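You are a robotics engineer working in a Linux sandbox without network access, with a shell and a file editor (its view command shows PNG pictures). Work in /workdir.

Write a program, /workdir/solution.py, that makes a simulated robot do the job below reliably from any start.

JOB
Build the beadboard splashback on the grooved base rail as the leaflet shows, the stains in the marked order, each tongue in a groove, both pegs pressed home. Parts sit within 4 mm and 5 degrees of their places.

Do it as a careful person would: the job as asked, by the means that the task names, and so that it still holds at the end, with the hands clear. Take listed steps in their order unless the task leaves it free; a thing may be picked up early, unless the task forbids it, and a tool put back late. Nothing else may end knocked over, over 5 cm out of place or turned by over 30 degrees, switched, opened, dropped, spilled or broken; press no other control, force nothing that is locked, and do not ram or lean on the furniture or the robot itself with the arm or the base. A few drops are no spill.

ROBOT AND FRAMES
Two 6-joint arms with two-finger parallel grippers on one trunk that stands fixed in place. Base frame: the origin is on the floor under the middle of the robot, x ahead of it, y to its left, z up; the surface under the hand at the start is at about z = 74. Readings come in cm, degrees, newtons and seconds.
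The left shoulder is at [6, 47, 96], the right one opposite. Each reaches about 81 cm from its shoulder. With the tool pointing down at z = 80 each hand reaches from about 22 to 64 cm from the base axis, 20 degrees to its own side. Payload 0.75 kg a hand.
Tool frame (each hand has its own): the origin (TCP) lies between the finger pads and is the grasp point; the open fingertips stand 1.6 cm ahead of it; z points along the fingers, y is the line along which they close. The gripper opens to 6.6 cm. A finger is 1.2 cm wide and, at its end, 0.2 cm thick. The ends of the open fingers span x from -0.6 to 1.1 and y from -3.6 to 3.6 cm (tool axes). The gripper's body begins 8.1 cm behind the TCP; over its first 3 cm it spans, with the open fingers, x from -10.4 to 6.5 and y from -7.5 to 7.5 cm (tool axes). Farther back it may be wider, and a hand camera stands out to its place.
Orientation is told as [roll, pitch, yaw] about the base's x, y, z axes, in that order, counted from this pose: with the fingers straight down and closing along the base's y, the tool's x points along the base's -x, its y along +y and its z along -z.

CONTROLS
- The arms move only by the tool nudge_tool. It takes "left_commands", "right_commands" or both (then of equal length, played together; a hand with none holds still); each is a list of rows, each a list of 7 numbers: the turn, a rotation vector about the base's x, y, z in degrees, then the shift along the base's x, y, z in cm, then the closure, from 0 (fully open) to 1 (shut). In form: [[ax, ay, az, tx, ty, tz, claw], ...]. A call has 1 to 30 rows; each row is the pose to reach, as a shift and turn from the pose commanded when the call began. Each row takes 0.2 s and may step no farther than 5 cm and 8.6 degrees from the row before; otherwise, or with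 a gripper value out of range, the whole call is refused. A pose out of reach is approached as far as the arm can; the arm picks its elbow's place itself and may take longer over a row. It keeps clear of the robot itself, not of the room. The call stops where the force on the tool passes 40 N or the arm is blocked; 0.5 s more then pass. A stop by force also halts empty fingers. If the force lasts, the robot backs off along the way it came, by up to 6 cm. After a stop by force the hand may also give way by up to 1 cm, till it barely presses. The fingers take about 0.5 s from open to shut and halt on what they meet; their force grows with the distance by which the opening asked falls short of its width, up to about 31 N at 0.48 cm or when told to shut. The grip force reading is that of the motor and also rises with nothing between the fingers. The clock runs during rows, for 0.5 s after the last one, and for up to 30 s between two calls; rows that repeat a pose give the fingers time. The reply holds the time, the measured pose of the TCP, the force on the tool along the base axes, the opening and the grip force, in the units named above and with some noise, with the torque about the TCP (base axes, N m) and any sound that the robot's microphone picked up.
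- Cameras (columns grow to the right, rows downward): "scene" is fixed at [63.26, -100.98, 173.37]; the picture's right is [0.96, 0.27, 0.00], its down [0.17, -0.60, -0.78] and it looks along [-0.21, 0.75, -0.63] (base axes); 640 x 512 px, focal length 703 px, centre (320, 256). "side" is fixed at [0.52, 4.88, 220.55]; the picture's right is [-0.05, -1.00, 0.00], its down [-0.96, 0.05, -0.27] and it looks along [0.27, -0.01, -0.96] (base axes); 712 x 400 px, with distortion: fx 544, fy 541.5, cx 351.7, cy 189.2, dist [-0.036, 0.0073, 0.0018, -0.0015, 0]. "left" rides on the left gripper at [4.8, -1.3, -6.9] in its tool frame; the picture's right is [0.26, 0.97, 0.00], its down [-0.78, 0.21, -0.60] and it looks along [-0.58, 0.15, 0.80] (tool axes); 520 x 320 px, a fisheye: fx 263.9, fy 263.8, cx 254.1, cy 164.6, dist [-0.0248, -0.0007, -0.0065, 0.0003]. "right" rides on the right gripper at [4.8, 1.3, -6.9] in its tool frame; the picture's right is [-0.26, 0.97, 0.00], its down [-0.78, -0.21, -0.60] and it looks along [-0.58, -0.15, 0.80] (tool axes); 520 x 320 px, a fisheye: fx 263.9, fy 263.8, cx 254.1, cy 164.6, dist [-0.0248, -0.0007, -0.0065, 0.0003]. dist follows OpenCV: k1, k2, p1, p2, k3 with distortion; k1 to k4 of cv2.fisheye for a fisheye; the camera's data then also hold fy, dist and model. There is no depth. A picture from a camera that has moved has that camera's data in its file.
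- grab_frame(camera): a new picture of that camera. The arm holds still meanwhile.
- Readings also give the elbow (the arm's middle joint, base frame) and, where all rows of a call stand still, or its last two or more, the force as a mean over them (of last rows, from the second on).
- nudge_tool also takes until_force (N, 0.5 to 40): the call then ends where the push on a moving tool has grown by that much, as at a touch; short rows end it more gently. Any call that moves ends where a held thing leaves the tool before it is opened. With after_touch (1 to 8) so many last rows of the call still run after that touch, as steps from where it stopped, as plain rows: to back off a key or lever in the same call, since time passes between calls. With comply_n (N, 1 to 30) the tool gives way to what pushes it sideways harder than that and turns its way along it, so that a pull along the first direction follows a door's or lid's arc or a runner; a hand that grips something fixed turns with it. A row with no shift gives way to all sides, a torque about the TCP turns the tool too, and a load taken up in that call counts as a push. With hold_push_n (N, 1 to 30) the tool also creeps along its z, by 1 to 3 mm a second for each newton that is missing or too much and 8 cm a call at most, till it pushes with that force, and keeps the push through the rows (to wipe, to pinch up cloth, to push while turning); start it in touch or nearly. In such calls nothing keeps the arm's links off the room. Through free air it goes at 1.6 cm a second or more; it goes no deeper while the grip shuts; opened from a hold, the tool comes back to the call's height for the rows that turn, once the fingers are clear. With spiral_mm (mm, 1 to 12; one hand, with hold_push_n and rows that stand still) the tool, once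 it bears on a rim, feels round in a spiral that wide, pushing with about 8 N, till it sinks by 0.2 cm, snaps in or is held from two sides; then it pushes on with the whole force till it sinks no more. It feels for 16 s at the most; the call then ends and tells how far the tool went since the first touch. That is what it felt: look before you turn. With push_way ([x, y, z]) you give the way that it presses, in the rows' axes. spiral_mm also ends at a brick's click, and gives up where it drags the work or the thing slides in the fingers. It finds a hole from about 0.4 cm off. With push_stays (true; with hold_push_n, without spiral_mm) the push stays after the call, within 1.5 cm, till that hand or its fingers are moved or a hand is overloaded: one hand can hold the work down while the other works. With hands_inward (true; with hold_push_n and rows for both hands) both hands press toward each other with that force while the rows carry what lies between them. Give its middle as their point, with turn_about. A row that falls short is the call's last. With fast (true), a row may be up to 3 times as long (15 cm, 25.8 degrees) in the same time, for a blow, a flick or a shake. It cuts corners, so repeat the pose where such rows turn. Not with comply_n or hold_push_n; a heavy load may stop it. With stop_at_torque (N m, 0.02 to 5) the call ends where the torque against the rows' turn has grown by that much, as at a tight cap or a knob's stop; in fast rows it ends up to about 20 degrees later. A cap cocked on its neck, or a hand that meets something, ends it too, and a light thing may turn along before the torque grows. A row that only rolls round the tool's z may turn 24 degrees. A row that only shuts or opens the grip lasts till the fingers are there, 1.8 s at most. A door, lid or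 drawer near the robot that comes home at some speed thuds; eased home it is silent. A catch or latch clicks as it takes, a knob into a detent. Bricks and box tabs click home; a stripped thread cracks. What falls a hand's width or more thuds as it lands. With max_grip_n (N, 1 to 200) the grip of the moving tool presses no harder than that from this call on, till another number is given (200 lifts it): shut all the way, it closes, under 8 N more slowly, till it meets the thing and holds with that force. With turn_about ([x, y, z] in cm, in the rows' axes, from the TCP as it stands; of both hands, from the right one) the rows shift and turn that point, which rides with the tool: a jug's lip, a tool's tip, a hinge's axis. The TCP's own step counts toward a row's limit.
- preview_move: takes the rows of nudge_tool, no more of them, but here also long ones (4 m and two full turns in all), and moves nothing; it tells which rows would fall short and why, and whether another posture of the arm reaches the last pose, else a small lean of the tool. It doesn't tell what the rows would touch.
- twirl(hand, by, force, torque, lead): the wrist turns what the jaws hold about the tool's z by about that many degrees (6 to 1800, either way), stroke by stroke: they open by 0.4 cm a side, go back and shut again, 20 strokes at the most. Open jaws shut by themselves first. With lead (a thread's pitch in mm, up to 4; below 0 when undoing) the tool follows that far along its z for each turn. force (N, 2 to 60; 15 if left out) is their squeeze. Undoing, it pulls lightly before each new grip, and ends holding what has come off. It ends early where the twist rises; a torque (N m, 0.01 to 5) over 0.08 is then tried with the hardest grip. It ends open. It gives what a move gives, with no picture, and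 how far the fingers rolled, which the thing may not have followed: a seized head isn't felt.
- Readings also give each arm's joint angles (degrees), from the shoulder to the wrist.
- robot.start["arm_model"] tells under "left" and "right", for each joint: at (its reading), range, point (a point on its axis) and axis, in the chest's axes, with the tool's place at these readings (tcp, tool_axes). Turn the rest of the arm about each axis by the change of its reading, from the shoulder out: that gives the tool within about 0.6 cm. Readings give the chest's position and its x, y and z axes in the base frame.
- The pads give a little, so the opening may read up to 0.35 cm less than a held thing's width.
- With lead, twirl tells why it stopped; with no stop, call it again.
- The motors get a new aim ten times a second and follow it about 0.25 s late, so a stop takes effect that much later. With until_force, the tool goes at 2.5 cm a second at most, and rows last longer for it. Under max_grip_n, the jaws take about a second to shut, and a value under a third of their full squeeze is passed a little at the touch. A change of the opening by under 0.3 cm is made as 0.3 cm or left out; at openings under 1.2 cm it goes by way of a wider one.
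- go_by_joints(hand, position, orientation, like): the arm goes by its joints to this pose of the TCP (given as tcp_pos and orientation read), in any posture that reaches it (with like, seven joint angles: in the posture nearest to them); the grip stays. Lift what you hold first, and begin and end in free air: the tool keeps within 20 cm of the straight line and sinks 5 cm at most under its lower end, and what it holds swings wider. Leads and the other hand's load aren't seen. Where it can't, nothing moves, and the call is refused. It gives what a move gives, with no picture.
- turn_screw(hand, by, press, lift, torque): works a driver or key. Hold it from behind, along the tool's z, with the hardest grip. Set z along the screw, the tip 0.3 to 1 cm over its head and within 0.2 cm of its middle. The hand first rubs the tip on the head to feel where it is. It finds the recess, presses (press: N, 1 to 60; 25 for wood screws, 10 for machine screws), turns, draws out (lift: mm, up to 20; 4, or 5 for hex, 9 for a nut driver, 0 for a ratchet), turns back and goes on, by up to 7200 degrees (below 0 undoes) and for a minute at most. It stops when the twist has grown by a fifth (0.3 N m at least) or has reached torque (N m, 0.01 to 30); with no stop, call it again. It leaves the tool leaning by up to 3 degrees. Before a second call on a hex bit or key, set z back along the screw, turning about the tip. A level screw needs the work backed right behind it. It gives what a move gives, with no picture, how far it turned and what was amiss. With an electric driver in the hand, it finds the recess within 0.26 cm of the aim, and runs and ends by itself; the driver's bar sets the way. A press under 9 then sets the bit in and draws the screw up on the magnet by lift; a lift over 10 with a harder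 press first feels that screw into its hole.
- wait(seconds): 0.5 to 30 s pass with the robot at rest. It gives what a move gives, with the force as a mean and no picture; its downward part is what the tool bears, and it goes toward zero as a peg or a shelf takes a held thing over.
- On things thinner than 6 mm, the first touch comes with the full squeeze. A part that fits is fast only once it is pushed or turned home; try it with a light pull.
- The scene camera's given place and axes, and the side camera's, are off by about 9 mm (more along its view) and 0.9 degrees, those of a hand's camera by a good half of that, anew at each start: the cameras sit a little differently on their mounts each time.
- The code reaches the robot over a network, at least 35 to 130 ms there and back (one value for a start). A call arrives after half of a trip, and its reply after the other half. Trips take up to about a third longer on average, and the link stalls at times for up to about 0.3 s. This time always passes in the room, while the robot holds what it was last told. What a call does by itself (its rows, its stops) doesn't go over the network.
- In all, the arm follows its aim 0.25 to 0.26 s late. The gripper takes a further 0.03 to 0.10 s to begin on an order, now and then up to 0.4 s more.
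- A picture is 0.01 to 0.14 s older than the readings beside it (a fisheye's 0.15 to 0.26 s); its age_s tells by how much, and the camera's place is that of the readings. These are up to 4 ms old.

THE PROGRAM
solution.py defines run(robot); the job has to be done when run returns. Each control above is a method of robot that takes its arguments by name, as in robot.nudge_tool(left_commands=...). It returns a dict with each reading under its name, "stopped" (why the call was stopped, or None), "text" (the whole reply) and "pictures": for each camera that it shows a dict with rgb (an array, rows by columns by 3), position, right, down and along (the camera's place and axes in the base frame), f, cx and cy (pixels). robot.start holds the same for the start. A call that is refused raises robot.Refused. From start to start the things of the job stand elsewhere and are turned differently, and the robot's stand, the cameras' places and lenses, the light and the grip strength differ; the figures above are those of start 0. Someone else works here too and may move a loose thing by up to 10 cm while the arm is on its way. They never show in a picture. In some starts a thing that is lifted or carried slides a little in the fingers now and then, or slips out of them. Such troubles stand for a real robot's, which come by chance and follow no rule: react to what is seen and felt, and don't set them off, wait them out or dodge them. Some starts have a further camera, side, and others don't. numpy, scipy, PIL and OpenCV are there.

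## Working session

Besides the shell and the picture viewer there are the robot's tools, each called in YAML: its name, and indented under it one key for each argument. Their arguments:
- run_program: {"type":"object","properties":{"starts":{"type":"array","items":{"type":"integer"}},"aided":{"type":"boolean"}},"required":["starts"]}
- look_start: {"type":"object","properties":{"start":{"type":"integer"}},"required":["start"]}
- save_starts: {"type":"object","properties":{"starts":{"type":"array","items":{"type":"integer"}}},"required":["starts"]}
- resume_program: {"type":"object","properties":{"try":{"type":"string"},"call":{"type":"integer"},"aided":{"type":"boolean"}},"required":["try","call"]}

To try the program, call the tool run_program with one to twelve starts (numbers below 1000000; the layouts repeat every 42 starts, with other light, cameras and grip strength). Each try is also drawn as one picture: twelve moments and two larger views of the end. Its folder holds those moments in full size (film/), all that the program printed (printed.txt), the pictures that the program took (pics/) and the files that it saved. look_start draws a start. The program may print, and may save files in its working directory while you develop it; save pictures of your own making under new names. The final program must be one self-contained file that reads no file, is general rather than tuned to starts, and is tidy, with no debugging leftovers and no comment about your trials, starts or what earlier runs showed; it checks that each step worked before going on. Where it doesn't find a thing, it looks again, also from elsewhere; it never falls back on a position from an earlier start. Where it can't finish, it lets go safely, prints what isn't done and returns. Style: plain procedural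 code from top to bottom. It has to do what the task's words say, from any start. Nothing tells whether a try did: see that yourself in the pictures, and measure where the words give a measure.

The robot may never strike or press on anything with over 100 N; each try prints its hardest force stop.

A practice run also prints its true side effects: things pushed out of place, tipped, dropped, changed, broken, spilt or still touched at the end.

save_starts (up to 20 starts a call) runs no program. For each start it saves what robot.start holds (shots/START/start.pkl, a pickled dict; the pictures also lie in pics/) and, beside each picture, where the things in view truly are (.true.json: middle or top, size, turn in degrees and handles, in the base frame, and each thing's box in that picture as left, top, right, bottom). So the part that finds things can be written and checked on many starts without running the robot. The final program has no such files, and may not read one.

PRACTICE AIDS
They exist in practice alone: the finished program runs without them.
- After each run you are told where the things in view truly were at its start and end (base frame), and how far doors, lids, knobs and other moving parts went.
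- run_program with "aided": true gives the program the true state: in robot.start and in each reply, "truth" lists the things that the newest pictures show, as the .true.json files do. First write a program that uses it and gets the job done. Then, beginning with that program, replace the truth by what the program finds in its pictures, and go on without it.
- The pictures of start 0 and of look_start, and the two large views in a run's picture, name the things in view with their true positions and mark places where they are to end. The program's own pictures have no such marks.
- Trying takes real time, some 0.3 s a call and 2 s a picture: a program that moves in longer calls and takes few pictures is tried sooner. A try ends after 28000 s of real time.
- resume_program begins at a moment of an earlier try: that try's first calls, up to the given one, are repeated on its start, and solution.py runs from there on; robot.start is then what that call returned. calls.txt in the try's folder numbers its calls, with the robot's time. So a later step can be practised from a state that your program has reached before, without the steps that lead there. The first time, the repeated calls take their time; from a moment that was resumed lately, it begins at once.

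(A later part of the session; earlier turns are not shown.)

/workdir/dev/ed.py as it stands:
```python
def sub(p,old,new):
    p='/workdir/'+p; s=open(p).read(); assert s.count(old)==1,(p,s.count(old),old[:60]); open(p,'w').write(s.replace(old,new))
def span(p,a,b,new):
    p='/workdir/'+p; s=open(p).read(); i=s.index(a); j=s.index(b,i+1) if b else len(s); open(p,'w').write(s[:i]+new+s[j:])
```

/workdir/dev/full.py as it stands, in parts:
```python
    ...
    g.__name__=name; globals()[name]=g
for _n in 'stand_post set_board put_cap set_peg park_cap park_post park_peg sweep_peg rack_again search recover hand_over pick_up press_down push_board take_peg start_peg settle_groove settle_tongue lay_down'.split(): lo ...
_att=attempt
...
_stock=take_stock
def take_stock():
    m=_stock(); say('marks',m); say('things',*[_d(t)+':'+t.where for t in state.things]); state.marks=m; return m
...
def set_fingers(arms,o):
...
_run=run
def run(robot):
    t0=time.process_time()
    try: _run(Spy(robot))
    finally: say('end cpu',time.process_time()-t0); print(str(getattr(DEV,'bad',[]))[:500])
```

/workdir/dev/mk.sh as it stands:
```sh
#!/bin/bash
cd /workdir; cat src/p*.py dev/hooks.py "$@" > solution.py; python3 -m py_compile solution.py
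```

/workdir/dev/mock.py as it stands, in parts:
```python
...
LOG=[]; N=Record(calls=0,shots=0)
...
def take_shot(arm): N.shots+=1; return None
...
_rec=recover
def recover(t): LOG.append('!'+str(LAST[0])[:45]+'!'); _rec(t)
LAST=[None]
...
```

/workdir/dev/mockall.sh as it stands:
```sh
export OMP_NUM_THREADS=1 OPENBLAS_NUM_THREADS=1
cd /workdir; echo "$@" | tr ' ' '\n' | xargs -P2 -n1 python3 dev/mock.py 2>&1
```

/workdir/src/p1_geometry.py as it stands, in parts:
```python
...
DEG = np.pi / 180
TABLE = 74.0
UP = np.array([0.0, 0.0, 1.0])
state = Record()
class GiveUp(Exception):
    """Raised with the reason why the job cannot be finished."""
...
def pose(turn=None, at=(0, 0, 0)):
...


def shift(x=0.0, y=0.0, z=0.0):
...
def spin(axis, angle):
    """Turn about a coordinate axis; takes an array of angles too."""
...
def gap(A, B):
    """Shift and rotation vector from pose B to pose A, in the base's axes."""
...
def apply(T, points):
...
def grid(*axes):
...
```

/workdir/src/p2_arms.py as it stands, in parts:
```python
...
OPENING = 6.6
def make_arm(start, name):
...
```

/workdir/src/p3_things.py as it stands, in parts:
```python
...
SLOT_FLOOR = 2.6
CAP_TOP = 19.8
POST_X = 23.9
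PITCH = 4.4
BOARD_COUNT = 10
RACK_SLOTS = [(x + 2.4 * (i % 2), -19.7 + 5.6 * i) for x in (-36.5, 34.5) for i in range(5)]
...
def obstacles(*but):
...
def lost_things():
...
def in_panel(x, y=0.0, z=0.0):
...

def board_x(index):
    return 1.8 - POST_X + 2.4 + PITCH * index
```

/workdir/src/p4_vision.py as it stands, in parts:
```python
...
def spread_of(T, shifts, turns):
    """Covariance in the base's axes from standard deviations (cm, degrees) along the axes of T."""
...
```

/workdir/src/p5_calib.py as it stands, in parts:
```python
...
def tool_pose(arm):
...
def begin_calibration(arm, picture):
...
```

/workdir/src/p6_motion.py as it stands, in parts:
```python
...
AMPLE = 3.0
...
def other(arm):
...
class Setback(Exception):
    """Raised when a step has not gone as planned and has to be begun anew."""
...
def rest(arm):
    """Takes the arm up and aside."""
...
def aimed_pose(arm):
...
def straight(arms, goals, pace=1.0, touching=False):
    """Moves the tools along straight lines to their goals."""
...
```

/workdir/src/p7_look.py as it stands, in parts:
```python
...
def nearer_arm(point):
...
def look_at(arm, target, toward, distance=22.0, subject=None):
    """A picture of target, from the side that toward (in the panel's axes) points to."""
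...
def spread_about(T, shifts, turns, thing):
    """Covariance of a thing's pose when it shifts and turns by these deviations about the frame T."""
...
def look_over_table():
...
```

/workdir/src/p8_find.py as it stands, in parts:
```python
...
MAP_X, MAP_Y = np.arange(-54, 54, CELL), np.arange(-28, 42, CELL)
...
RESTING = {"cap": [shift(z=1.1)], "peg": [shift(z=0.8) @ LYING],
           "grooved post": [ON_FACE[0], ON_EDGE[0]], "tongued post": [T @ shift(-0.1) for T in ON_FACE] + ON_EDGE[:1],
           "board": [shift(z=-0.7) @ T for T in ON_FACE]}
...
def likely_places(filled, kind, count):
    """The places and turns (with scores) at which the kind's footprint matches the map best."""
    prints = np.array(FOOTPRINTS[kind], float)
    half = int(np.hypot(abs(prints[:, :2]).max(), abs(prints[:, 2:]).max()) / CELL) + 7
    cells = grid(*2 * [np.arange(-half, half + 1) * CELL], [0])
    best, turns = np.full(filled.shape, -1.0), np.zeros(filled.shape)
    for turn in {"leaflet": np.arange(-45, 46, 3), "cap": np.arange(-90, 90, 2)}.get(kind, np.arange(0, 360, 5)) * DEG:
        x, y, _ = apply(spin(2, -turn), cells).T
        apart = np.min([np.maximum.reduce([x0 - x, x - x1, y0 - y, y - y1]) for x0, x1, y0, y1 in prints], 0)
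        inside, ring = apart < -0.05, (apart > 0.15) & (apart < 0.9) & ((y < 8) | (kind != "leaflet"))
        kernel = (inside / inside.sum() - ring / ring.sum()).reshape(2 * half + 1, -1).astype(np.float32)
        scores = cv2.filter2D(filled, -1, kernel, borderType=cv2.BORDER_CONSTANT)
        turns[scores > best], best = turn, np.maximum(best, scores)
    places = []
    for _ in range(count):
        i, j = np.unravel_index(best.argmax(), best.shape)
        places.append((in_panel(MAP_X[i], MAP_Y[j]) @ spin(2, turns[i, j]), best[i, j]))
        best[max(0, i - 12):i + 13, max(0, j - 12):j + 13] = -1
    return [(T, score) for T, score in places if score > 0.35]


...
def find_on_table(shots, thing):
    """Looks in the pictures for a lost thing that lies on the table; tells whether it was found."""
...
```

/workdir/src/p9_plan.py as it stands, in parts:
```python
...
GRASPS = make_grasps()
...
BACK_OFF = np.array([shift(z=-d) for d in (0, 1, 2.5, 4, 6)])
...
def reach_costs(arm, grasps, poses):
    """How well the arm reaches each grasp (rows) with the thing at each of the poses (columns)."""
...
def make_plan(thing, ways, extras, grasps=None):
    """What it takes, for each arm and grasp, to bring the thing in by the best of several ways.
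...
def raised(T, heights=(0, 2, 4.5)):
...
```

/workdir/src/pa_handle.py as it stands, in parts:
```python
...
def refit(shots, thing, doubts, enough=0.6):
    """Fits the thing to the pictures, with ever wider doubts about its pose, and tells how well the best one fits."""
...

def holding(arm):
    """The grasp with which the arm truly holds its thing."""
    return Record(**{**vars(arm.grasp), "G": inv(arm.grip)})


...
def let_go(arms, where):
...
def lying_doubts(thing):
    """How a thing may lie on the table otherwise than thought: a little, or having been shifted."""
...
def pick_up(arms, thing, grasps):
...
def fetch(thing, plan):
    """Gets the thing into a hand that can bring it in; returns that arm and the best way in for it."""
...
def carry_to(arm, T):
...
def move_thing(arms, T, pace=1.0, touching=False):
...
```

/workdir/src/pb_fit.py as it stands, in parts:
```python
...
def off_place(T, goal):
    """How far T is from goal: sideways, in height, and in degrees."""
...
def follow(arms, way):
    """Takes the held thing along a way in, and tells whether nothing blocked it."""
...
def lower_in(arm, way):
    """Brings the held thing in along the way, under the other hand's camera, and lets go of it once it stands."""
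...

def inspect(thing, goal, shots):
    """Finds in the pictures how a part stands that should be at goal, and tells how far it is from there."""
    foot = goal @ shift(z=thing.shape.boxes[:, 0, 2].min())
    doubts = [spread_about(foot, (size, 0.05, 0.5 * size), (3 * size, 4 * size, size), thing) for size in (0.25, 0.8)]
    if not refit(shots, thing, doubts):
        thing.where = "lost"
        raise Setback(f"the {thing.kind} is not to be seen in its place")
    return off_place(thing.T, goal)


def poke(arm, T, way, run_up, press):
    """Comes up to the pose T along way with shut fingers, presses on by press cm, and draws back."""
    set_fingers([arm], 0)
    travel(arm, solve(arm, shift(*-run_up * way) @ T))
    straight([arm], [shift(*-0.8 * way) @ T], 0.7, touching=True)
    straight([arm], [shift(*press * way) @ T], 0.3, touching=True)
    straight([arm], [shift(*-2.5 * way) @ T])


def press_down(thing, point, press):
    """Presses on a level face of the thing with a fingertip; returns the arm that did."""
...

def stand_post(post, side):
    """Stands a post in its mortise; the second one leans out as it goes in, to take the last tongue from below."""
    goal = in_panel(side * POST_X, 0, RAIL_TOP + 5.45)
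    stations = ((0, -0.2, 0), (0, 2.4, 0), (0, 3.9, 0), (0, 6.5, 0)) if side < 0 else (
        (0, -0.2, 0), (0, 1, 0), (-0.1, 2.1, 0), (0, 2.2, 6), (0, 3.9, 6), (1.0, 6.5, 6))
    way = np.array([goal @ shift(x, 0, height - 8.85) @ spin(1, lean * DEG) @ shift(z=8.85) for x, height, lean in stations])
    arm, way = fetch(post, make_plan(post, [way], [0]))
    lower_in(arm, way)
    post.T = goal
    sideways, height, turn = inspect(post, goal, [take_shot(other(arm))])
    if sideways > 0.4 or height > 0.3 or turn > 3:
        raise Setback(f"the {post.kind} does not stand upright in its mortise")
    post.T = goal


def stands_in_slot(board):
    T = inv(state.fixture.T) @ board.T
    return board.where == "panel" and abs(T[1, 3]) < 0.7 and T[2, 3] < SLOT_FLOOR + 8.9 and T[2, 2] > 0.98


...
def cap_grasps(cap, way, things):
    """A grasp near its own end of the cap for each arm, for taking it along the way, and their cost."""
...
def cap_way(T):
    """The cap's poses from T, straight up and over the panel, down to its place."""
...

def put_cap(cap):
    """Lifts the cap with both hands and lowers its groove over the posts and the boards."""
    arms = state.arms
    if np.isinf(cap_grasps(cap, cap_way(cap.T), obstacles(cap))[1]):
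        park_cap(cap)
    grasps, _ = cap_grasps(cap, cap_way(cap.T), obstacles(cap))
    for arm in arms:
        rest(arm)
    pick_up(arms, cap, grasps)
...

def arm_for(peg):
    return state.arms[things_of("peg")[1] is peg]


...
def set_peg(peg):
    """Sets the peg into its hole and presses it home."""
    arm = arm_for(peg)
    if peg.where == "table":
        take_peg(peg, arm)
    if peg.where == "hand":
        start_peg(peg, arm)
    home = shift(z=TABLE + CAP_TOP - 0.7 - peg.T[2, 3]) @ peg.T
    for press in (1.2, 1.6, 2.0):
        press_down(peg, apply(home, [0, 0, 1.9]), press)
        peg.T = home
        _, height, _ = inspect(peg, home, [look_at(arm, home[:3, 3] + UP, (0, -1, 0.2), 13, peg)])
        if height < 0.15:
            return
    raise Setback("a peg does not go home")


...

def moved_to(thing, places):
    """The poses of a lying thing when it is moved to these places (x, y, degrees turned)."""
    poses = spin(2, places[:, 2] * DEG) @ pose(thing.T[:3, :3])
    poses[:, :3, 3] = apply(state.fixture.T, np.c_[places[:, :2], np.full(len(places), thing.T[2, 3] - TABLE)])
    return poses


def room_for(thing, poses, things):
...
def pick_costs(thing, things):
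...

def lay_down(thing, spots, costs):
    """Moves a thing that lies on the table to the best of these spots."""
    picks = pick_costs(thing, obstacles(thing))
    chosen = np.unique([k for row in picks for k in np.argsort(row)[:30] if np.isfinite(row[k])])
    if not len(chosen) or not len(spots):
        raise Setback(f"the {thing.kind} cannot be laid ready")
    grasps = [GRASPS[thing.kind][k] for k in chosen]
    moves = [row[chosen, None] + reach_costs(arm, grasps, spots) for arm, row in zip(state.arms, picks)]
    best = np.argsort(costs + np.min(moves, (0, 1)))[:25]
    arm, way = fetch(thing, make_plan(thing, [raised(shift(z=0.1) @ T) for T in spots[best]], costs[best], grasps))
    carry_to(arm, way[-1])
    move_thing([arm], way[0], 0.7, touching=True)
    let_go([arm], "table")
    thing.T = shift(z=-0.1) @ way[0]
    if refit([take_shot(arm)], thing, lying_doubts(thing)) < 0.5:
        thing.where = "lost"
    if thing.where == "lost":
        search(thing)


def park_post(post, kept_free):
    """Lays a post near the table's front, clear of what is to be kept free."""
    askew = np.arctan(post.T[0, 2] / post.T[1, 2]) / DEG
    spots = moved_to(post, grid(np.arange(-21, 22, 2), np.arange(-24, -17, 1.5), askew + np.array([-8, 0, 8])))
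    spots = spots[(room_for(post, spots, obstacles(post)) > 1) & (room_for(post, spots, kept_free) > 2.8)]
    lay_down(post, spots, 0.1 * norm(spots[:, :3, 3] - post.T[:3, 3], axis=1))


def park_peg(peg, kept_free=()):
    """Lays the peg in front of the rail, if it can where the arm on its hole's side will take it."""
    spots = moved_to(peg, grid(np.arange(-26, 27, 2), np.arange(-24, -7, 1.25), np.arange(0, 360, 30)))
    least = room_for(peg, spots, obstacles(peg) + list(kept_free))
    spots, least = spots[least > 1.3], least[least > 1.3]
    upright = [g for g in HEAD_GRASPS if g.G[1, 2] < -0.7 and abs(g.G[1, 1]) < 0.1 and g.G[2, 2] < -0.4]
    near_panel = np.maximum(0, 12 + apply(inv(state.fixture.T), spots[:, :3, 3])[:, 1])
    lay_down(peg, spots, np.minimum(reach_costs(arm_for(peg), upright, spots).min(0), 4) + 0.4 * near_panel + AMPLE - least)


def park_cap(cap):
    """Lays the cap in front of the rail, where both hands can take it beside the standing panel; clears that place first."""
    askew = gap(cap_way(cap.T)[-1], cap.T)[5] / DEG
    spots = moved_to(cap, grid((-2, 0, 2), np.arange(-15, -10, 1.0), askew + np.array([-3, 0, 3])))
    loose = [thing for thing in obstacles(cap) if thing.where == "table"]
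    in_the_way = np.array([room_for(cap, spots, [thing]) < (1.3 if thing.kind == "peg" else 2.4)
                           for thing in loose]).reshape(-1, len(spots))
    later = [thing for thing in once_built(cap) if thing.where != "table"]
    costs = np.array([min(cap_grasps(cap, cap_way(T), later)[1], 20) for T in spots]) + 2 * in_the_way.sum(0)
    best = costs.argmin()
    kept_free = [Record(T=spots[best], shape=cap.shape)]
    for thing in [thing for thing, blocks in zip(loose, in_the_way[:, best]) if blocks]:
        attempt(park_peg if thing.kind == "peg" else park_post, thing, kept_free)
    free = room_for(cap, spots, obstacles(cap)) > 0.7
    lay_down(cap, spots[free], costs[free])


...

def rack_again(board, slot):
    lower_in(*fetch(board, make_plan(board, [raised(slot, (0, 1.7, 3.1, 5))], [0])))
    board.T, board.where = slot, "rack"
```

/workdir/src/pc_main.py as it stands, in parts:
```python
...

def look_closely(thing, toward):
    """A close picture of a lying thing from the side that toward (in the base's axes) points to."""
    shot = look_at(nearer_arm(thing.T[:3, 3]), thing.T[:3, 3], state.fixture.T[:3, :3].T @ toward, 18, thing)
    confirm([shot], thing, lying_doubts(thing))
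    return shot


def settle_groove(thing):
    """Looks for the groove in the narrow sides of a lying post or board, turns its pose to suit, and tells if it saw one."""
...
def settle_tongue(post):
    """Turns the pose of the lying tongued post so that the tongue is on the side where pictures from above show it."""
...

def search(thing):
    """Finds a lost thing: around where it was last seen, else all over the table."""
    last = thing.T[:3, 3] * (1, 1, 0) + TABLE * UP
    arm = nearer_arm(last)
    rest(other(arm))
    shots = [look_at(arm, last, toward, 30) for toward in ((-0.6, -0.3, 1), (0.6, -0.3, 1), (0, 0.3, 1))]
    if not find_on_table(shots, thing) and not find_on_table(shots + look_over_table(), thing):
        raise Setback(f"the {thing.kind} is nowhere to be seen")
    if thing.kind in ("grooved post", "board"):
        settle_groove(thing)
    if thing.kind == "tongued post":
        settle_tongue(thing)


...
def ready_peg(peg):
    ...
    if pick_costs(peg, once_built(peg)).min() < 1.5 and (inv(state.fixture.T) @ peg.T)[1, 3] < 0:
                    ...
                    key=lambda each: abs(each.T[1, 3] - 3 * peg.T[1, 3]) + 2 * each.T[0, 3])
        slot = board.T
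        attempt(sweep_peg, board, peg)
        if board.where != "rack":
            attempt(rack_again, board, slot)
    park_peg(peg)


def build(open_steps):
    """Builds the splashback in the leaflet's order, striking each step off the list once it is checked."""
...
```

```bash
cd /workdir; cat > /tmp/e1.py <<'EOF'
exec(open('/workdir/dev/ed.py').read())
sub('src/p3_things.py','POST_X = 23.9\n','POST_X = 23.9\nPOST_Z = 9.75\n')
sub('src/p3_things.py','def board_x(index):','''def free_slots():
    slots = [in_panel(x, y, 8.5) for x, y in RACK_SLOTS]
    return [T for T in slots if not any(t.where == "rack" and norm((t.T - T)[:3, 3]) < 2 for t in state.things)]


def board_x(index):''')
sub('src/p8_find.py','''    places = []
    for _ in range(count):''','''    best[:, MAP_Y > (40 if kind == "leaflet" else 22)] = -1
    places = []
    for _ in range(count):''')
span('src/pb_fit.py','def inspect(thing','def poke(','''def standing_doubts(thing, seat):
    """How a part that stands in a seat may lean or be shifted."""
    foot = seat @ shift(z=thing.shape.boxes[:, 0, 2].min())
    return [spread_about(foot, (size, 0.05, 0.5 * size), (3 * size, 4 * size, size), thing) for size in (0.25, 0.8)]


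def inspect(thing, goal, shots):
    """Finds in the pictures how a part stands that should be at goal, and tells how far it is from there."""
    if not refit(shots, thing, standing_doubts(thing, goal)):
        thing.where = "lost"
        raise Setback(f"the {thing.kind} is not to be seen in its place")
    return off_place(thing.T, goal)


''')
span('src/pb_fit.py','def stand_post(','def stands_in_slot','''def stands_in_mortise(post, goal):
    sideways, height, turn = off_place(post.T, goal)
    return post.where == "panel" and sideways < 0.4 and height < 0.3 and turn < 3


def stand_post(post, side):
    """Stands a post in its mortise; the second one leans out as it goes in, to take the last tongue from below."""
    goal = in_panel(side * POST_X, 0, POST_Z)
    if not stands_in_mortise(post, goal):
        stations = ((0, -0.2, 0), (0, 2.4, 0), (0, 3.9, 0), (0, 6.5, 0)) if side < 0 else (
            (0, -0.2, 0), (0, 1, 0), (-0.1, 2.1, 0), (0, 2.2, 6), (0, 3.9, 6), (1.0, 6.5, 6))
        way = np.array([goal @ shift(x, 0, height - 8.85) @ spin(1, lean * DEG) @ shift(z=8.85) for x, height, lean in stations])
        arm, way = fetch(post, make_plan(post, [way], [0]))
        lower_in(arm, way)
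        post.T = goal
        inspect(post, goal, [take_shot(other(arm))])
    if not stands_in_mortise(post, goal):
        raise Setback(f"the {post.kind} does not stand upright in its mortise")
    post.T = goal


''')
span('src/pb_fit.py','def put_cap(','def arm_for','''def take_cap(cap):
    """Picks the cap up with both hands; lays it ready first where it has to."""
    if cap.where == "hand" or np.isinf(cap_grasps(cap, cap_way(cap.T), obstacles(cap))[1]):
        park_cap(cap)
    grasps, cost = cap_grasps(cap, cap_way(cap.T), obstacles(cap))
    if np.isinf(cost):
        raise Setback("the hands cannot bring the cap to its place")
    for arm in state.arms:
        rest(arm)
    pick_up(state.arms, cap, grasps)


def lower_cap(cap):
    """Lowers the groove of the cap, held by both hands, over the posts and the boards."""
    arms = state.arms
    over, goal = cap_way(cap.T)[-2:]
    move_thing(arms, shift(z=over[2, 3] - cap.T[2, 3]) @ cap.T, 2)
    for aside in (0, 0.15, -0.15, 0.3, -0.3):
        move_thing(arms, over, 1.5)
        refit([take_shot(arm) for arm in arms], cap, [spread_of(cap.T, (size, 0.15, size), (1, 2 * size, 0.3)) for size in (0.3, 0.8)])
        for arm in arms:
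            arm.grip = inv(tool_pose(arm)) @ cap.T
        if follow(arms, shift(*aside * goal[:3, 1]) @ raised(goal, (-0.3, 0.3, 1.5, 3.5))):
            break
    move_thing(arms, goal, 0.4, touching=True)
    let_go(arms, "panel")
    cap.T = goal


def put_cap(cap):
    """Puts the cap on the posts and sees that it sits down on both."""
    if not all(arm.held for arm in state.arms):
        take_cap(cap)
    lower_cap(cap)
    goal = cap.T
    for _ in range(3):
        inspect(cap, goal, [look_at(arm, in_panel(-20 * arm.side, 0, CAP_TOP)[:3, 3], (-0.3 * arm.side, -1, 0.4), 20, cap)
                            for arm in state.arms])
        ends = apply(cap.T, [(-20, 0, 1.1), (20, 0, 1.1)])
        if ends[:, 2].max() < TABLE + CAP_TOP + 0.25 and off_place(cap.T, goal)[0] < 0.35:
            return
        press_down(cap, ends[ends[:, 2].argmax()], 1.5)
    raise Setback("the cap does not sit down on the posts")


''')
sub('src/pb_fit.py','for press in (1.2, 1.6, 2.0):','for press in (1.8, 2.1, 2.4):')
sub('src/pb_fit.py','''def moved_to(thing, places):
    """The poses of a lying thing when it is moved to these places (x, y, degrees turned)."""
    poses = spin(2, places[:, 2] * DEG) @ pose(thing.T[:3, :3])
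    poses[:, :3, 3] = apply(state.fixture.T, np.c_[places[:, :2], np.full(len(places), thing.T[2, 3] - TABLE)])
    return poses
''','''def moved_to(T, places):
    """The poses of a thing that lies at T when it is moved to these places (x, y, degrees turned)."""
    poses = spin(2, places[:, 2] * DEG) @ pose(T[:3, :3])
    poses[:, :3, 3] = apply(state.fixture.T, np.c_[places[:, :2], np.full(len(places), T[2, 3] - TABLE)])
    return poses
''')
span('src/pb_fit.py','def lay_down(','def park_post','''def lay_down(thing, spots, costs):
    """Moves a thing that lies on the table, or is held, to the best of these spots."""
    if thing.where == "hand":
        arm = holders()[0]
        grasps = [holding(arm)]
        moves = reach_costs(arm, grasps, spots)[None]
    else:
        picks = pick_costs(thing, obstacles(thing))
        chosen = np.unique([k for row in picks for k in np.argsort(row)[:30] if np.isfinite(row[k])])
        grasps = [GRASPS[thing.kind][k] for k in chosen]
        moves = [row[chosen, None] + reach_costs(arm, grasps, spots) for arm, row in zip(state.arms, picks) if grasps]
    if not grasps or not len(spots):
        raise Setback(f"the {thing.kind} cannot be laid ready")
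    best = np.argsort(costs + np.min(moves, (0, 1)))[:25]
    arm, way = fetch(thing, make_plan(thing, [raised(shift(z=0.1) @ T) for T in spots[best]], costs[best], grasps))
    carry_to(arm, way[-1])
    move_thing([arm], way[0], 0.7, touching=True)
    let_go([arm], "table")
    thing.T = shift(z=-0.1) @ way[0]
    if refit([take_shot(arm)], thing, lying_doubts(thing)) < 0.5:
        thing.where = "lost"
    if thing.where == "lost":
        search(thing)


''')
sub('src/pb_fit.py','''    askew = np.arctan(post.T[0, 2] / post.T[1, 2]) / DEG
    spots = moved_to(post, ''','''    askew = np.arctan(post.lay[0, 2] / post.lay[1, 2]) / DEG
    spots = moved_to(post.lay, ''')
sub('src/pb_fit.py','spots = moved_to(peg, ','spots = moved_to(peg.lay, ')
sub('src/pb_fit.py','''    askew = gap(cap_way(cap.T)[-1], cap.T)[5] / DEG
    spots = moved_to(cap, ''','''    askew = gap(cap_way(cap.lay)[-1], cap.lay)[5] / DEG
    spots = moved_to(cap.lay, ''')
span('src/pb_fit.py','def rack_again(',None,'''def rack_again(board):
    slots = free_slots()
    arm, way = fetch(board, make_plan(board, [raised(slot, (0, 1.7, 3.1, 5)) for slot in slots], np.zeros(len(slots))))
    lower_in(arm, way)
    board.T, board.where = way[0], "rack"


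def set_aside(thing):
    """Frees the hand: a board goes back into a rack, anything else onto a clear spot of the table."""
    if thing.kind == "board":
        return rack_again(thing)
    places = grid(np.arange(-24, 25, 3), np.arange(-23, -7, 2), np.arange(0, 360, 15))
    spots = np.concatenate([moved_to(in_panel(0) @ resting, places) for resting in RESTING[thing.kind]])
    least = room_for(thing, spots, obstacles(thing))
    lay_down(thing, spots[least > 1], AMPLE - least[least > 1])


def put_down(arms):
    """Lowers what the hands hold till it rests on something, and lets go."""
    thing = arms[0].held
    poses = raised(thing.T, -np.arange(0, 60, 0.2))
    rests = (room_for(thing, poses, obstacles(thing)) < 0) | (apply(poses, thing.shape.skin)[..., 2].min(1) < TABLE)
    move_thing(arms, poses[rests.argmax()], touching=True)
    let_go(arms, "lost")
''')
# simple lying pose for held things
s=open('/workdir/src/pb_fit.py').read()
s=s.replace('post.lay','as_lying(post)').replace('peg.lay','as_lying(peg)').replace('cap.lay','as_lying(cap)')
open('/workdir/src/pb_fit.py','w').write(s)
sub('src/pb_fit.py','def moved_to(T, places):','''def as_lying(thing):
    return thing.T if thing.where == "table" else in_panel(0) @ RESTING[thing.kind][0]


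def moved_to(T, places):''')
sub('src/pb_fit.py','''    askew = np.arctan(as_lying(post)[0, 2] / as_lying(post)[1, 2]) / DEG
    spots = moved_to(as_lying(post), grid(np.arange(-21, 22, 2), np.arange(-24, -17, 1.5), askew + np.array([-8, 0, 8])))''',
'''    lying = as_lying(post)
    askew = np.arctan2(lying[0, 2], lying[1, 2]) / DEG
    spots = moved_to(lying, grid(np.arange(-21, 22, 2), np.arange(-24, -17, 1.5), askew + np.array([-8, 0, 8, 172, 180, 188])))''')
sub('src/pb_fit.py','''    askew = gap(cap_way(as_lying(cap))[-1], as_lying(cap))[5] / DEG
    spots = moved_to(as_lying(cap), ''','''    lying = as_lying(cap) @ spin(2, np.pi * (as_lying(cap)[:3, 0] @ cap.T[:3, 0] < 0))
    askew = gap(cap_way(lying)[-1], lying)[5] / DEG
    spots = moved_to(lying, ''')
sub('src/pa_handle.py','def holding(arm):','''def holders():
    return [arm for arm in state.arms if arm.held]


def holding(arm):''')
span('src/pc_main.py','def search(thing)','def take_stock','''def seats_under(thing):
    """The places in the racks and the panel, close to where the thing was last, in which it may have come to stand."""
    x = (inv(state.fixture.T) @ thing.T)[0, 3]
    turned = spin(2, np.pi * (thing.T[:3, 0] @ state.fixture.T[:3, 0] < 0))
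    seat = {"board": in_panel(x, 0, SLOT_FLOOR + 8), "cap": in_panel(0, 0, CAP_TOP - 1.1),
            "peg": in_panel(np.sign(x) * POST_X, 0, CAP_TOP)}.get(thing.kind, in_panel(np.sign(x) * POST_X, 0, POST_Z))
    seats = [(seat, "panel")] + [(slot, "rack") for slot in free_slots() if thing.kind == "board"]
    return [(T @ turned, where) for T, where in seats if norm((T - thing.T)[:2, 3]) < 3 and thing.T[2, 2] > 0.9]


def search(thing):
    """Finds a lost thing: standing or lying around where it was last seen, else anywhere on the table."""
    last = thing.T[:3, 3] * (1, 1, 0) + TABLE * UP
    arm = nearer_arm(last)
    for thing.T, thing.where in seats_under(thing):
        distance = 14 if thing.kind == "peg" else 22
        shots = [look_at(arm, thing.T[:3, 3], (aside, -1, 0.7), distance, thing) for aside in (-0.4, 0.4)]
        if refit(shots, thing, standing_doubts(thing, thing.T)) > 0.55:
            return
        thing.where = "lost"
    rest(other(arm))
    shots = [look_at(arm, last, toward, 30) for toward in ((-0.6, -0.3, 1), (0.6, -0.3, 1), (0, 0.3, 1))]
    if not find_on_table(shots, thing) and not find_on_table(shots + look_over_table(), thing):
        raise Setback(f"the {thing.kind} is nowhere to be seen")
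    if thing.kind in ("grooved post", "board"):
        settle_groove(thing)
    if thing.kind == "tongued post":
        settle_tongue(thing)


def release_slipped():
    """Where a grip has given way: counts its thing as lost, and takes the opened hands up and away from it."""
    arms = holders()
    if any(abs(arm.width - arm.grasp.thickness + 0.1) > 0.5 for arm in arms):
        arms[0].held.where = "lost"
        for arm in arms:
            arm.held = None
        set_fingers(arms, arms[0].grasp.opening)
        straight(arms, [shift(z=3) @ aimed_pose(arm) @ BACK_OFF[2] for arm in arms], touching=True)


def recover(thing, afresh):
    """After a setback: finds what is lost, and takes the free hands aside; if afresh, a held thing is put down first."""
    if thing.where == "table":
        thing.where = "lost"
    release_slipped()
    for lost in lost_things():
        search(lost)
    if afresh and len(holders()) == 1:
        set_aside(holders()[0].held)
    for arm in state.arms:
        if not arm.held:
            rest(arm)


def attempt(action, thing, *details):
    """Does one step of the job with a thing, beginning it anew after a setback."""
    for tried in range(TRIES):
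        try:
            if tried or lost_things():
                recover(thing, tried % 3 == 2)
            return action(thing, *details)
        except (Setback, state.robot.Refused) as setback:
            reason = str(setback)
    raise GiveUp(reason)


''')
sub('src/pc_main.py','def look_closely(','TRIES = 10\n\n\ndef look_closely(')
sub('src/pc_main.py','''        slot = board.T
''','')
sub('src/pc_main.py','attempt(rack_again, board, slot)','attempt(rack_again, board)')
span('src/pc_main.py','def run(robot)',None,'''def clear_hands():
    """Puts down whatever is still held, as gently as it can be done, and takes the arms up and aside."""
    steps = [release_slipped, lambda: len(holders()) == 1 and set_aside(holders()[0].held),
             lambda: holders() and put_down(holders()), lambda: set_fingers(state.arms, OPENING),
             *(lambda arm=arm: rest(arm) for arm in state.arms)]
    for step in steps:
        try:
            step()
        except (GiveUp, Setback, state.robot.Refused) as reason:
            print(f"While clearing the hands: {reason}.")


def run(robot):
    state.robot = robot
    state.arms = [make_arm(robot.start, name) for name in ("left", "right")]
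    for arm in state.arms:
        begin_calibration(arm, robot.start["pictures"][arm.name])
    open_steps = ["left post", *(f"board {n + 1}" for n in range(BOARD_COUNT)), "right post", "cap", "left peg", "right peg"]
    try:
        build(open_steps)
        print("The splashback is built.")
    except (GiveUp, Setback, robot.Refused) as reason:
        print(f"Not done: {', '.join(open_steps)} ({reason}).")
    clear_hands()
''')
sub('dev/mock.py',"def recover(t): LOG.append('!'+str(LAST[0])[:45]+'!'); _rec(t)","def recover(t,a): LOG.append('!'+str(LAST[0])[:45]+'!'); _rec(t,a)")
sub('dev/full.py',"settle_tongue lay_down'","settle_tongue lay_down set_aside put_down take_cap'")
EOF
python3 /tmp/e1.py && cat dev/common.py | head -40; dev/mk.sh dev/full.py; (dev/mockall.sh 0 2 20 8 25 41 > /tmp/mock1.txt &) ; sleep 420; cat /tmp/mock1.txt
```

```text
import pickle,json,time,sys,glob
sys.path.insert(0,'/workdir/dev')
from sheet import sheet
for f in sorted(glob.glob('/workdir/src/p*.py')): exec(compile(open(f).read(),f,'exec'))
np.set_printoptions(precision=2,suppress=True,linewidth=200)
D6=np.r_[1,1,1,1/DEG,1/DEG,1/DEG]
def drawn(shot,things,sc=1.5,mask=False):
    im=np.clip(shot.rgb[...,::-1],0,255).astype(np.uint8)
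    if mask: im[shot.usable==0,0]=120
    im=cv2.resize(im,None,fx=sc,fy=sc,interpolation=cv2.INTER_CUBIC)
    for t in things:
        P,uv,n,plain,w=outline(shot,t)
        for u,s in zip(uv,plain): cv2.circle(im,tuple(int(x) for x in ((u+.5)*sc-.5)*16),10,(0,255,0) if s else (255,80,0),-1,cv2.LINE_AA,4)
    return im
def truth_pose(x):
    n=x['name']; a=x['yaw']*DEG; c=x['centre']
    if 'board' in n: return 'board',shift(*c)@spin(2,a)
    if 'post' in n: return n,shift(*c)@spin(2,a)@spin(0,np.pi/2)@shift(-.2*(n[0]=='t'))
    if 'cap' in n: return 'cap',shift(*c)@spin(2,a)
    if 'peg' in n: return 'peg',shift(*c)@spin(2,a)@spin(0,np.pi/2)
    return None,None
def world_from_truth(tr,loose=True):
    b=np.array([x['centre'] for x in tr if 'board' in x['name']]); dx=round(b[:,0].min()-29.8); dy=round(b[:,1].max()-35.5)
    state.things=[]; state.fixture=add_thing('fixture',shift(49.5+dx,-1+dy,74)@spin(2,-np.pi/2),'fixed')
    for x in tr:
        k,T=truth_pose(x)
        if k and (loose or k=='board'): add_thing(k,T,'rack' if k=='board' else 'table').stain=x['name'].split()[0]
    return dx,dy
def truth_of(s): return json.load(open(f'/workdir/shots/{s}/pics/000_side.true.json'))['things']
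def fake_world(s):
    st=pickle.load(open(f'/workdir/shots/{s}/start.pkl','rb'))
    state.arms=[make_arm(st,h) for h in('left','right')]
    for a in state.arms:
        begin_calibration(a,st['pictures'][a.name]); a.joints=a.aim=np.array([-8*a.side,-5,85,0,85,0])*DEG
    return world_from_truth(truth_of(s))
def gname(g):
    z=g.G[:3,2]; t=np.degrees(np.arctan2(z[1-g.closing],-z[2])); return f"{'EF'[g.closing]}z{(g.G[2,3]):.0f}t{t:.0f}"

def load_survey(f):
    d=pickle.load(open(f,'rb')); place_fixture(d['fixture']); shots=[]
0 (0, 0) OK parkG l parkG r|P r l|l|l|l|r|l g3|r|r|r|l r g3|r|P l r|C lr|G l|G r 405 88 71s
2 (10, -10) FAIL [12] the hands cannot bring the cap to its place parkC r parkG r SW r sw[ 0. -7.] RA g54 parkG r|P r l|l g3|l g3|l r g6|r g6|l r|r|r|r|l r g3|r|P r l r|C parkC r !the hands cannot bring the cap to its place!|C parkC r !the hands cannot bring the cap to its place!|C parkC r !the hands cannot bring the cap to its place!|C parkC r !the hands cannot bring the cap to its place!|C p 494 104 125s
20 (10, 10) OK parkG l|P l r l|l|l|l|r l g3|l r g15|r !the hands find no way to pass the board!|g15|r g10|r g10|l r g3|r|P l r|C lr|G l|G r 436 94 76s
8 (5, 5) OK SW l r l sw[-11.   8.] RA r l parkG l SW r l sw[-1.  7.] sw[-9.  9.] RA r g54 parkG l|P l r l|l|l|l|r g15|l g3|r g3|r|r|l r g3|r|P l r|C lr|G l|G r 524 116 66s
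25 (5, -10) OK SW l r sw[-4.  8.] RA l parkG r parkG r|P r l|l|l g3|l r|r|l r|r|r|r|l r g3|r|P r l r|C lr|G l|G r 481 104 57s
41 (0, 10) FAIL [11] no grasp brings the grooved post to its place parkC parkP l parkP r l parkG l|P l r l|l|l|l|r g10|l|r g3|r|r|l r g3|r|P !no grasp brings the grooved post to its place!|P !no grasp brings the grooved post to its place!|P !no grasp brings the grooved post to its place!|P !no grasp brings the grooved post to its place!|P !no grasp brings the grooved post to its place!|P !no gr 335 69 135s
```

```bash
cd /workdir; cat > /tmp/e2.py <<'EOF'
exec(open('/workdir/dev/ed.py').read())
sub('src/pc_main.py','''def recover(thing, afresh):''','''def recover(afresh):''')
sub('src/pc_main.py','''    if thing.where == "table":
        thing.where = "lost"
    release_slipped()''','''    release_slipped()''')
sub('src/pc_main.py','recover(thing, tried % 3 == 2)','recover(afresh=tried % 3 == 2)')
sub('src/pc_main.py','''            reason = str(setback)
''','''            reason = str(setback)
            if thing.where == "table":
                thing.where = "lost"
''')
sub('dev/mock.py',"def recover(t,a): LOG.append('!'+str(LAST[0])[:45]+'!'); _rec(t,a)","def recover(afresh): LOG.append('!'+str(LAST[0])[:45]+'!'); _rec(afresh)")
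EOF
python3 /tmp/e2.py; dev/mk.sh dev/full.py
```

```text
(no output)
```

run_program:
  starts: [3,43,48,52]

```text
start 3: the program ran to its end; ended at 1494 s after 646 calls; force stops 0; side effects: none; picture: runs/023_start3/film.png
truly, at the start (base frame, cm): bare pine board middle [46.6, 33.1, 82.5], turned -90.0 degrees; honey pine board middle [29.8, -35.5, 82.5], turned -90.0 degrees; bare pine board middle [52.2, -35.5, 82.5], turned -90.0 degrees; honey pine board middle [29.8, 35.5, 82.5], turned -90.0 degrees; walnut pine board middle [41.0, 35.5, 82.5], turned -90.0 degrees; walnut pine board middle [46.6, -37.9, 82.5], turned -90.0 degrees; honey pine board middle [35.4, -37.9, 82.5], turned -90.0 degrees; bare pine board middle [35.4, 33.1, 82.5], turned -90.0 degrees; honey pine board middle [52.2, 35.5, 82.5], turned -90.0 degrees; bare pine board middle [41.0, -35.5, 82.5], turned -90.0 degrees; tongued post middle [28.9, 17.2, 75.3], turned 169.0 degrees; grooved post middle [28.5, -18.0, 75.3], turned 6.0 degrees; cap rail middle [36.9, 0.2, 75.1], turned -88.0 degrees; locking peg middle [43.7, -3.7, 74.8], turned 0.0 degrees; locking peg middle [56.9, 4.5, 74.8], turned -141.0 degrees
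truly, at the end (base frame, cm): bare pine board middle [49.5, 9.9, 84.6], turned -90.0 degrees; honey pine board middle [49.5, 5.5, 84.6], turned -90.0 degrees; bare pine board middle [49.5, -20.9, 84.6], turned -90.0 degrees; honey pine board middle [49.5, 14.3, 84.6], turned -90.0 degrees; walnut pine board middle [49.5, 1.1, 84.6], turned -90.0 degrees; walnut pine board middle [49.5, -3.3, 84.6], turned -90.0 degrees; honey pine board middle [49.5, -7.7, 84.6], turned -90.0 degrees; bare pine board middle [49.5, 18.7, 84.6], turned -90.0 degrees; honey pine board middle [49.5, -16.5, 84.6], turned -90.0 degrees; bare pine board middle [49.5, -12.1, 84.6], turned -90.0 degrees; tongued post middle [49.5, 22.7, 83.8], turned -90.0 degrees; grooved post middle [49.5, -24.9, 83.8], turned -90.0 degrees; cap rail middle [49.5, -1.0, 92.7], turned -90.0 degrees; locking peg middle [49.5, -24.9, 93.1], turned -96.0 degrees; locking peg middle [49.5, 23.0, 93.1], turned -161.0 degrees
The splashback is built.
['340s the board does not go in', '1317s the peg is no longer where it was']

start 43: the program ran to its end; ended at 2070 s after 830 calls; force stops 0; side effects: none; picture: runs/023_start43/film.png
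truly, at the start (base frame, cm): bare pine board middle [51.6, 38.1, 82.5], turned -90.0 degrees; honey pine board middle [34.8, -30.5, 82.5], turned -90.0 degrees; bare pine board middle [57.2, -30.5, 82.5], turned -90.0 degrees; honey pine board middle [34.8, 40.5, 82.5], turned -90.0 degrees; walnut pine board middle [46.0, 40.5, 82.5], turned -90.0 degrees; walnut pine board middle [51.6, -32.9, 82.5], turned -90.0 degrees; honey pine board middle [40.4, -32.9, 82.5], turned -90.0 degrees; bare pine board middle [40.4, 38.1, 82.5], turned -90.0 degrees; honey pine board middle [57.2, 40.5, 82.5], turned -90.0 degrees; bare pine board middle [46.0, -30.5, 82.5], turned -90.0 degrees; tongued post middle [39.2, 7.1, 75.3], turned -177.0 degrees; grooved post middle [33.7, -13.1, 75.3], turned -14.0 degrees; cap rail middle [47.5, 1.6, 75.1], turned -87.0 degrees; locking peg middle [59.0, 0.4, 74.8], turned 84.0 degrees; locking peg middle [36.3, 25.4, 74.8], turned -135.0 degrees
truly, at the end (base frame, cm): bare pine board middle [54.5, 14.9, 84.6], turned -90.0 degrees; honey pine board middle [54.5, 10.5, 84.6], turned -90.0 degrees; bare pine board middle [54.5, -15.9, 84.6], turned -90.0 degrees; honey pine board middle [54.5, 19.3, 84.6], turned -90.0 degrees; walnut pine board middle [54.5, 6.1, 84.6], turned -90.0 degrees; walnut pine board middle [54.5, 1.7, 84.6], turned -90.0 degrees; honey pine board middle [54.5, -2.7, 84.6], turned -90.0 degrees; bare pine board middle [54.5, 23.7, 84.6], turned -90.0 degrees; honey pine board middle [54.5, -11.5, 84.6], turned -90.0 degrees; bare pine board middle [54.5, -7.1, 84.6], turned -90.0 degrees; tongued post middle [54.5, 27.7, 83.8], turned -90.0 degrees; grooved post middle [54.5, -19.9, 83.8], turned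 -89.0 degrees; cap rail middle [54.5, 4.0, 92.7], turned -90.0 degrees; locking peg middle [54.5, -19.9, 93.1], turned -123.0 degrees; locking peg middle [54.5, 28.0, 93.1], turned 175.0 degrees
The splashback is built.
['67s the grooved post is no longer where it was', '315s the peg is nowhere to be seen', '1548s a board does not go onto the tongue', '1917s no grasp brings the peg to its hole', '1957s the peg is no longer where it was']

start 48: the program ran to its end; ended at 1559 s after 648 calls; force stops 0; side effects: none; picture: runs/023_start48/film.png
truly, at the start (base frame, cm): bare pine board middle [46.6, 33.1, 82.5], turned -90.0 degrees; honey pine board middle [29.8, -35.5, 82.5], turned -90.0 degrees; bare pine board middle [52.2, -35.5, 82.5], turned -90.0 degrees; honey pine board middle [29.8, 35.5, 82.5], turned -90.0 degrees; walnut pine board middle [41.0, 35.5, 82.5], turned -90.0 degrees; walnut pine board middle [46.6, -37.9, 82.5], turned -90.0 degrees; honey pine board middle [35.4, -37.9, 82.5], turned -90.0 degrees; bare pine board middle [35.4, 33.1, 82.5], turned -90.0 degrees; honey pine board middle [52.2, 35.5, 82.5], turned -90.0 degrees; bare pine board middle [41.0, -35.5, 82.5], turned -90.0 degrees; tongued post middle [32.9, 12.3, 75.3], turned -153.0 degrees; grooved post middle [31.9, -20.9, 75.3], turned 15.0 degrees; cap rail middle [60.6, 12.7, 75.1], turned 81.0 degrees; locking peg middle [40.5, 24.9, 74.8], turned -129.0 degrees; locking peg middle [61.8, -20.4, 74.8], turned -160.0 degrees
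truly, at the end (base frame, cm): bare pine board middle [49.5, 9.9, 84.6], turned -90.0 degrees; honey pine board middle [49.5, 5.5, 84.6], turned -90.0 degrees; bare pine board middle [49.5, -20.9, 84.6], turned -90.0 degrees; honey pine board middle [49.5, 14.3, 84.6], turned -90.0 degrees; walnut pine board middle [49.5, 1.1, 84.6], turned -90.0 degrees; walnut pine board middle [49.5, -3.3, 84.6], turned -90.0 degrees; honey pine board middle [49.5, -7.7, 84.6], turned -90.0 degrees; bare pine board middle [49.5, 18.7, 84.6], turned -90.0 degrees; honey pine board middle [49.5, -16.5, 84.6], turned -90.0 degrees; bare pine board middle [49.5, -12.1, 84.6], turned -90.0 degrees; tongued post middle [49.5, 22.7, 83.8], turned -90.0 degrees; grooved post middle [49.5, -24.9, 83.8], turned -90.0 degrees; cap rail middle [49.5, -1.0, 92.7], turned 90.0 degrees; locking peg middle [49.5, 22.9, 93.1], turned -146.0 degrees; locking peg middle [49.6, -24.9, 93.1], turned -132.0 degrees
The splashback is built.
['1048s a board does not go onto the tongue']

start 52: the program crashed; ended at 784 s after 475 calls; force stops 0; side effects: none; picture: runs/023_start52/film.png
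truly, at the start (base frame, cm): bare pine board middle [51.6, 23.1, 82.5], turned -90.0 degrees; honey pine board middle [34.8, -45.5, 82.5], turned -90.0 degrees; bare pine board middle [57.2, -45.5, 82.5], turned -90.0 degrees; honey pine board middle [34.8, 25.5, 82.5], turned -90.0 degrees; walnut pine board middle [46.0, 25.5, 82.5], turned -90.0 degrees; walnut pine board middle [51.6, -47.9, 82.5], turned -90.0 degrees; honey pine board middle [40.4, -47.9, 82.5], turned -90.0 degrees; bare pine board middle [40.4, 23.1, 82.5], turned -90.0 degrees; honey pine board middle [57.2, 25.5, 82.5], turned -90.0 degrees; bare pine board middle [46.0, -45.5, 82.5], turned -90.0 degrees; tongued post middle [32.1, 5.0, 75.3], turned 176.0 degrees; grooved post middle [35.0, -25.6, 75.3], turned 5.0 degrees; cap rail middle [44.0, -12.9, 75.1], turned -86.0 degrees; locking peg middle [63.4, -5.3, 74.8], turned -38.0 degrees; locking peg middle [35.8, -40.2, 74.8], turned -171.0 degrees
truly, at the end (base frame, cm): bare pine board middle [51.6, 23.1, 82.5], turned -90.0 degrees; honey pine board middle [34.8, -45.5, 82.5], turned -90.0 degrees; bare pine board middle [57.2, -45.5, 82.5], turned -90.0 degrees; honey pine board middle [34.8, 25.5, 82.5], turned -90.0 degrees; walnut pine board middle [46.0, 25.5, 82.5], turned -90.0 degrees; walnut pine board middle [51.6, -47.9, 82.5], turned -90.0 degrees; honey pine board middle [40.4, -47.9, 82.5], turned -90.0 degrees; bare pine board middle [40.4, 23.1, 82.5], turned -90.0 degrees; honey pine board middle [57.2, 25.5, 82.5], turned -90.0 degrees; bare pine board middle [46.0, -45.5, 82.5], turned -90.0 degrees; tongued post middle [32.1, 5.0, 75.3], turned 176.0 degrees; grooved post middle [35.0, -25.6, 75.3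], turned 5.0 degrees; cap rail middle [44.0, -12.9, 75.1], turned -86.0 degrees; locking peg middle [64.9, -13.8, 74.8], turned -87.0 degrees; locking peg middle [35.8, -40.2, 74.8], turned -171.0 degrees
['252s the board does not go in', '303s the board does not go in', '420s the board does not go in', '478s the board does not go in', '530s the board does not go in', '568s the board does not go in', '682s the board does not go in', '739s the board does not go in', '784s zero-size array to reduction operation minimum which has no identity']
Traceback (most recent call last):
  File "solution.py", line 2299, in run
    try: _run(Spy(robot))
         ~~~~^^^^^^^^^^^^
  File "solution.py", line 2146, in run
    build(open_steps)
    ~~~~~^^^^^^^^^^^^
  File "solution.py", line 2112, in build
    attempt(ready_peg, peg)
    ~~~~~~~^^^^^^^^^^^^^^^^
  File "solution.py", line 2250, in attempt
    try: return _att(action,thing,*d)
                ~~~~^^^^^^^^^^^^^^^^^
  File "solution.py", line 2052, in attempt
    return action(thing, *details)
  File "solution.py", line 2101, in ready_peg
    attempt(rack_again, board)
    ~~~~~~~^^^^^^^^^^^^^^^^^^^
  File "solution.py", line 2250, in attempt
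    try: return _att(action,thing,*d)
                ~~~~^^^^^^^^^^^^^^^^^
  File "solution.py", line 2052, in attempt
    return action(thing, *details)
  File "solution.py", line 2239, in g
    try: return f(*a,**k)
                ~^^^^^^^^
  File "solution.py", line 1942, in rack_again
    arm, way = fetch(board, make_plan(board, [raised(slot, (0, 1.7, 3.1, 5)) for slot in slots], np.zeros(len(slots))))
                            ~~~~~~~~~^^^^^^^^^^^^^^^^^^^^^^^^^^^^^^^^^^^^^^^^^^^^^^^^^^^^^^^^^^^^^^^^^^^^^^^^^^^^^^^^^
  File "solution.py", line 1321, in make_plan
    plan.onward = [{arm.name: way_costs(arm, thing, plan.grasps, plan).min(0) for arm in state.arms}]
                              ~~~~~~~~~~~~~~~~~~~~~~~~~~~~~~~~~~~~~~~~~~~~^^^
ValueError: zero-size array to reduction operation minimum which has no identity
```

```bash
cd /workdir; sed -n 1,75p runs/023_start52/log.txt | cut -c1-190 | tail -52
```

```text
[94s c39]   shut [-0.01 -0.02  0.03  0.28  0.25  0.08] [1.08]
[108s c44] fit board hand [15, 16] 0.61 L145 [-0.13  0.12  0.32  0.01 -0.4  -0.35]
[125s c49] > search peg@[1.2 8.7 8.3]
[140s c56] find peg@[ 2.7 10.3  0.8] False [17]
[197s c83] find peg@[ 2.7 10.4  0.8] True [18]
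[197s c83] > rack_again board/honey@[  6.6 -19.1  11.6]
[210s c87] fit board hand [19, 20] 0.74 L164 [ 0.49 -0.08 -0.41  0.32 -1.01 -0.03]
[217s c91]   follow False [ 0.29 -1.12  1.76 -3.06 -0.74 -0.11] [-3.9 -9.2 29.8]
[217s c92] fit board hand [21] 0.89 L60 [-0.37  0.1   0.22  0.88  2.81 -0.13]
[221s c97] fit board hand [22, 23] 0.78 L170 [-0.12 -0.12  0.15 -1.15  1.56  0.11]
[228s c101]   follow False [ 0.33 -0.95  1.78 -3.12 -0.69 -0.63] [-5.4 -8.8 30.7]
[228s c102] fit board hand [24] 0.82 L60 [-0.31  0.09  0.22  0.83  2.81 -0.11]
[232s c107] fit board hand [25, 26] 0.77 L165 [-0.09 -0.12  0.1  -1.16  1.74 -0.1 ]
[239s c111]   follow False [ 0.18 -0.95  1.84 -2.68 -0.64 -0.74] [-6.5 -8.4 30.9]
[239s c112] fit board hand [27] 0.87 L60 [-0.33  0.08  0.19  0.77  2.62 -0.01]
[244s c117] fit board hand [28, 29] 0.78 L164 [-0.09 -0.11  0.14 -1.14  1.87  0.16]
[250s c121]   follow False [ 0.21 -0.72  1.75 -2.78 -0.87 -0.42] [-6.6 -8.9 30.4]
[250s c122] fit board hand [30] 0.87 L60 [-0.29  0.07  0.36  0.72  2.46  0.04]
[252s c123]   !! rack_again Setback the board does not go in ['rack_again:1943', 'lower_in:1575']
[252s c123] > recover
[259s c124] > rack_again board/honey@[ 34.2 -19.8  11.9]
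[267s c128] fit board hand [31, 32] 0.82 L158 [-0.09 -0.07  0.03 -0.64  1.74 -0.01]
[273s c132]   follow False [-0.   -0.02  0.73 -0.35  0.05 -0.36] [-10.5  -5.8  22.5]
[273s c133] fit board hand [33] 0.94 L53 [0.06 0.01 0.07 0.15 0.22 0.07]
[278s c138] fit board hand [34, 35] 0.86 L155 [ 0.   -0.   -0.03  0.02 -0.25 -0.12]
[283s c141]   follow False [ 0.14  0.06  2.33 -0.86 -0.28 -0.02] [-4.2 -4.7 13.6]
[283s c142] fit board hand [36] 0.92 L62 [-0.01  0.02  0.03  0.25  0.45  0.07]
[287s c147] fit board hand [37, 38] 0.87 L157 [-0.06 -0.03 -0.01 -0.4   0.27  0.05]
[292s c150]   follow False [ 0.19 -0.09  2.35 -1.01 -0.3  -0.41] [-4.9 -4.6 15.9]
[292s c151] fit board hand [39] 0.86 L63 [0.01 0.02 0.02 0.22 0.76 0.07]
[296s c156] fit board hand [40, 41] 0.88 L151 [-0.09 -0.02 -0.01 -0.38 -0.1   0.06]
[301s c159]   follow False [ 0.08 -0.02  2.32 -1.09 -0.2   0.11] [-4.2 -3.6 15.6]
[301s c160] fit board hand [42] 0.92 L62 [-0.    0.02  0.03  0.26  0.83  0.09]
[303s c161]   !! rack_again Setback the board does not go in ['rack_again:1943', 'lower_in:1575']
[303s c161] > recover
[303s c161] > set_aside board/honey@[ 34.5 -19.8  12.8]
[303s c161] > rack_again board/honey@[ 34.5 -19.8  12.8]
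[303s c161] > hand_over right . 1
[317s c163] fit board hand [43] 0.81 L95 [ 0.1  -0.11  0.06 -0.01 -0.07 -0.16]
[334s c167] fit board hand [44] 0.83 L61 [-0.28 -0.05 -0.06 -0.04  0.24  0.14]
[339s c170]   shut [0.07 0.02 0.01 0.09 0.06 0.44] [1.08]
[345s c173] > hand_over left . 0
[348s c175] fit board hand [45] 0.73 L79 [-0.22 -0.05 -0.    0.26 -0.21  0.24]
[352s c177] fit board hand [46] 0.67 L49 [-0.07  0.1  -0.09 -0.66 -0.32  0.13]
[358s c180]   shut [-0.03 -0.06 -0.04 -0.    0.15  0.07] [1.08]
[380s c188] fit board hand [47, 48] 0.61 L135 [ 0.06  0.09 -0.    0.52  0.57 -0.07]
[385s c191]   follow False [ 0.19 -0.17  2.45 -0.77 -0.26  0.63] [ 1.5  1.3 15.8]
[385s c192] fit board hand [49] 0.88 L68 [ 0.01 -0.01 -0.11 -0.13 -0.34  0.19]
[389s c197] fit board hand [50, 51] 0.73 L135 [ 0.01  0.06 -0.12  0.37  0.   -0.04]
[396s c201]   follow False [ 0.99 -0.68  1.94 -1.99 -1.7   1.17] [ 0.7  2.9 34.7]
[396s c202] fit board hand [52] 0.87 L65 [ 0.13 -0.02  0.12 -0.26 -1.78  0.05]
[400s c207] fit board hand [53, 54] 0.74 L135 [-0.11  0.06  0.12  0.36  0.97 -0.34]
```

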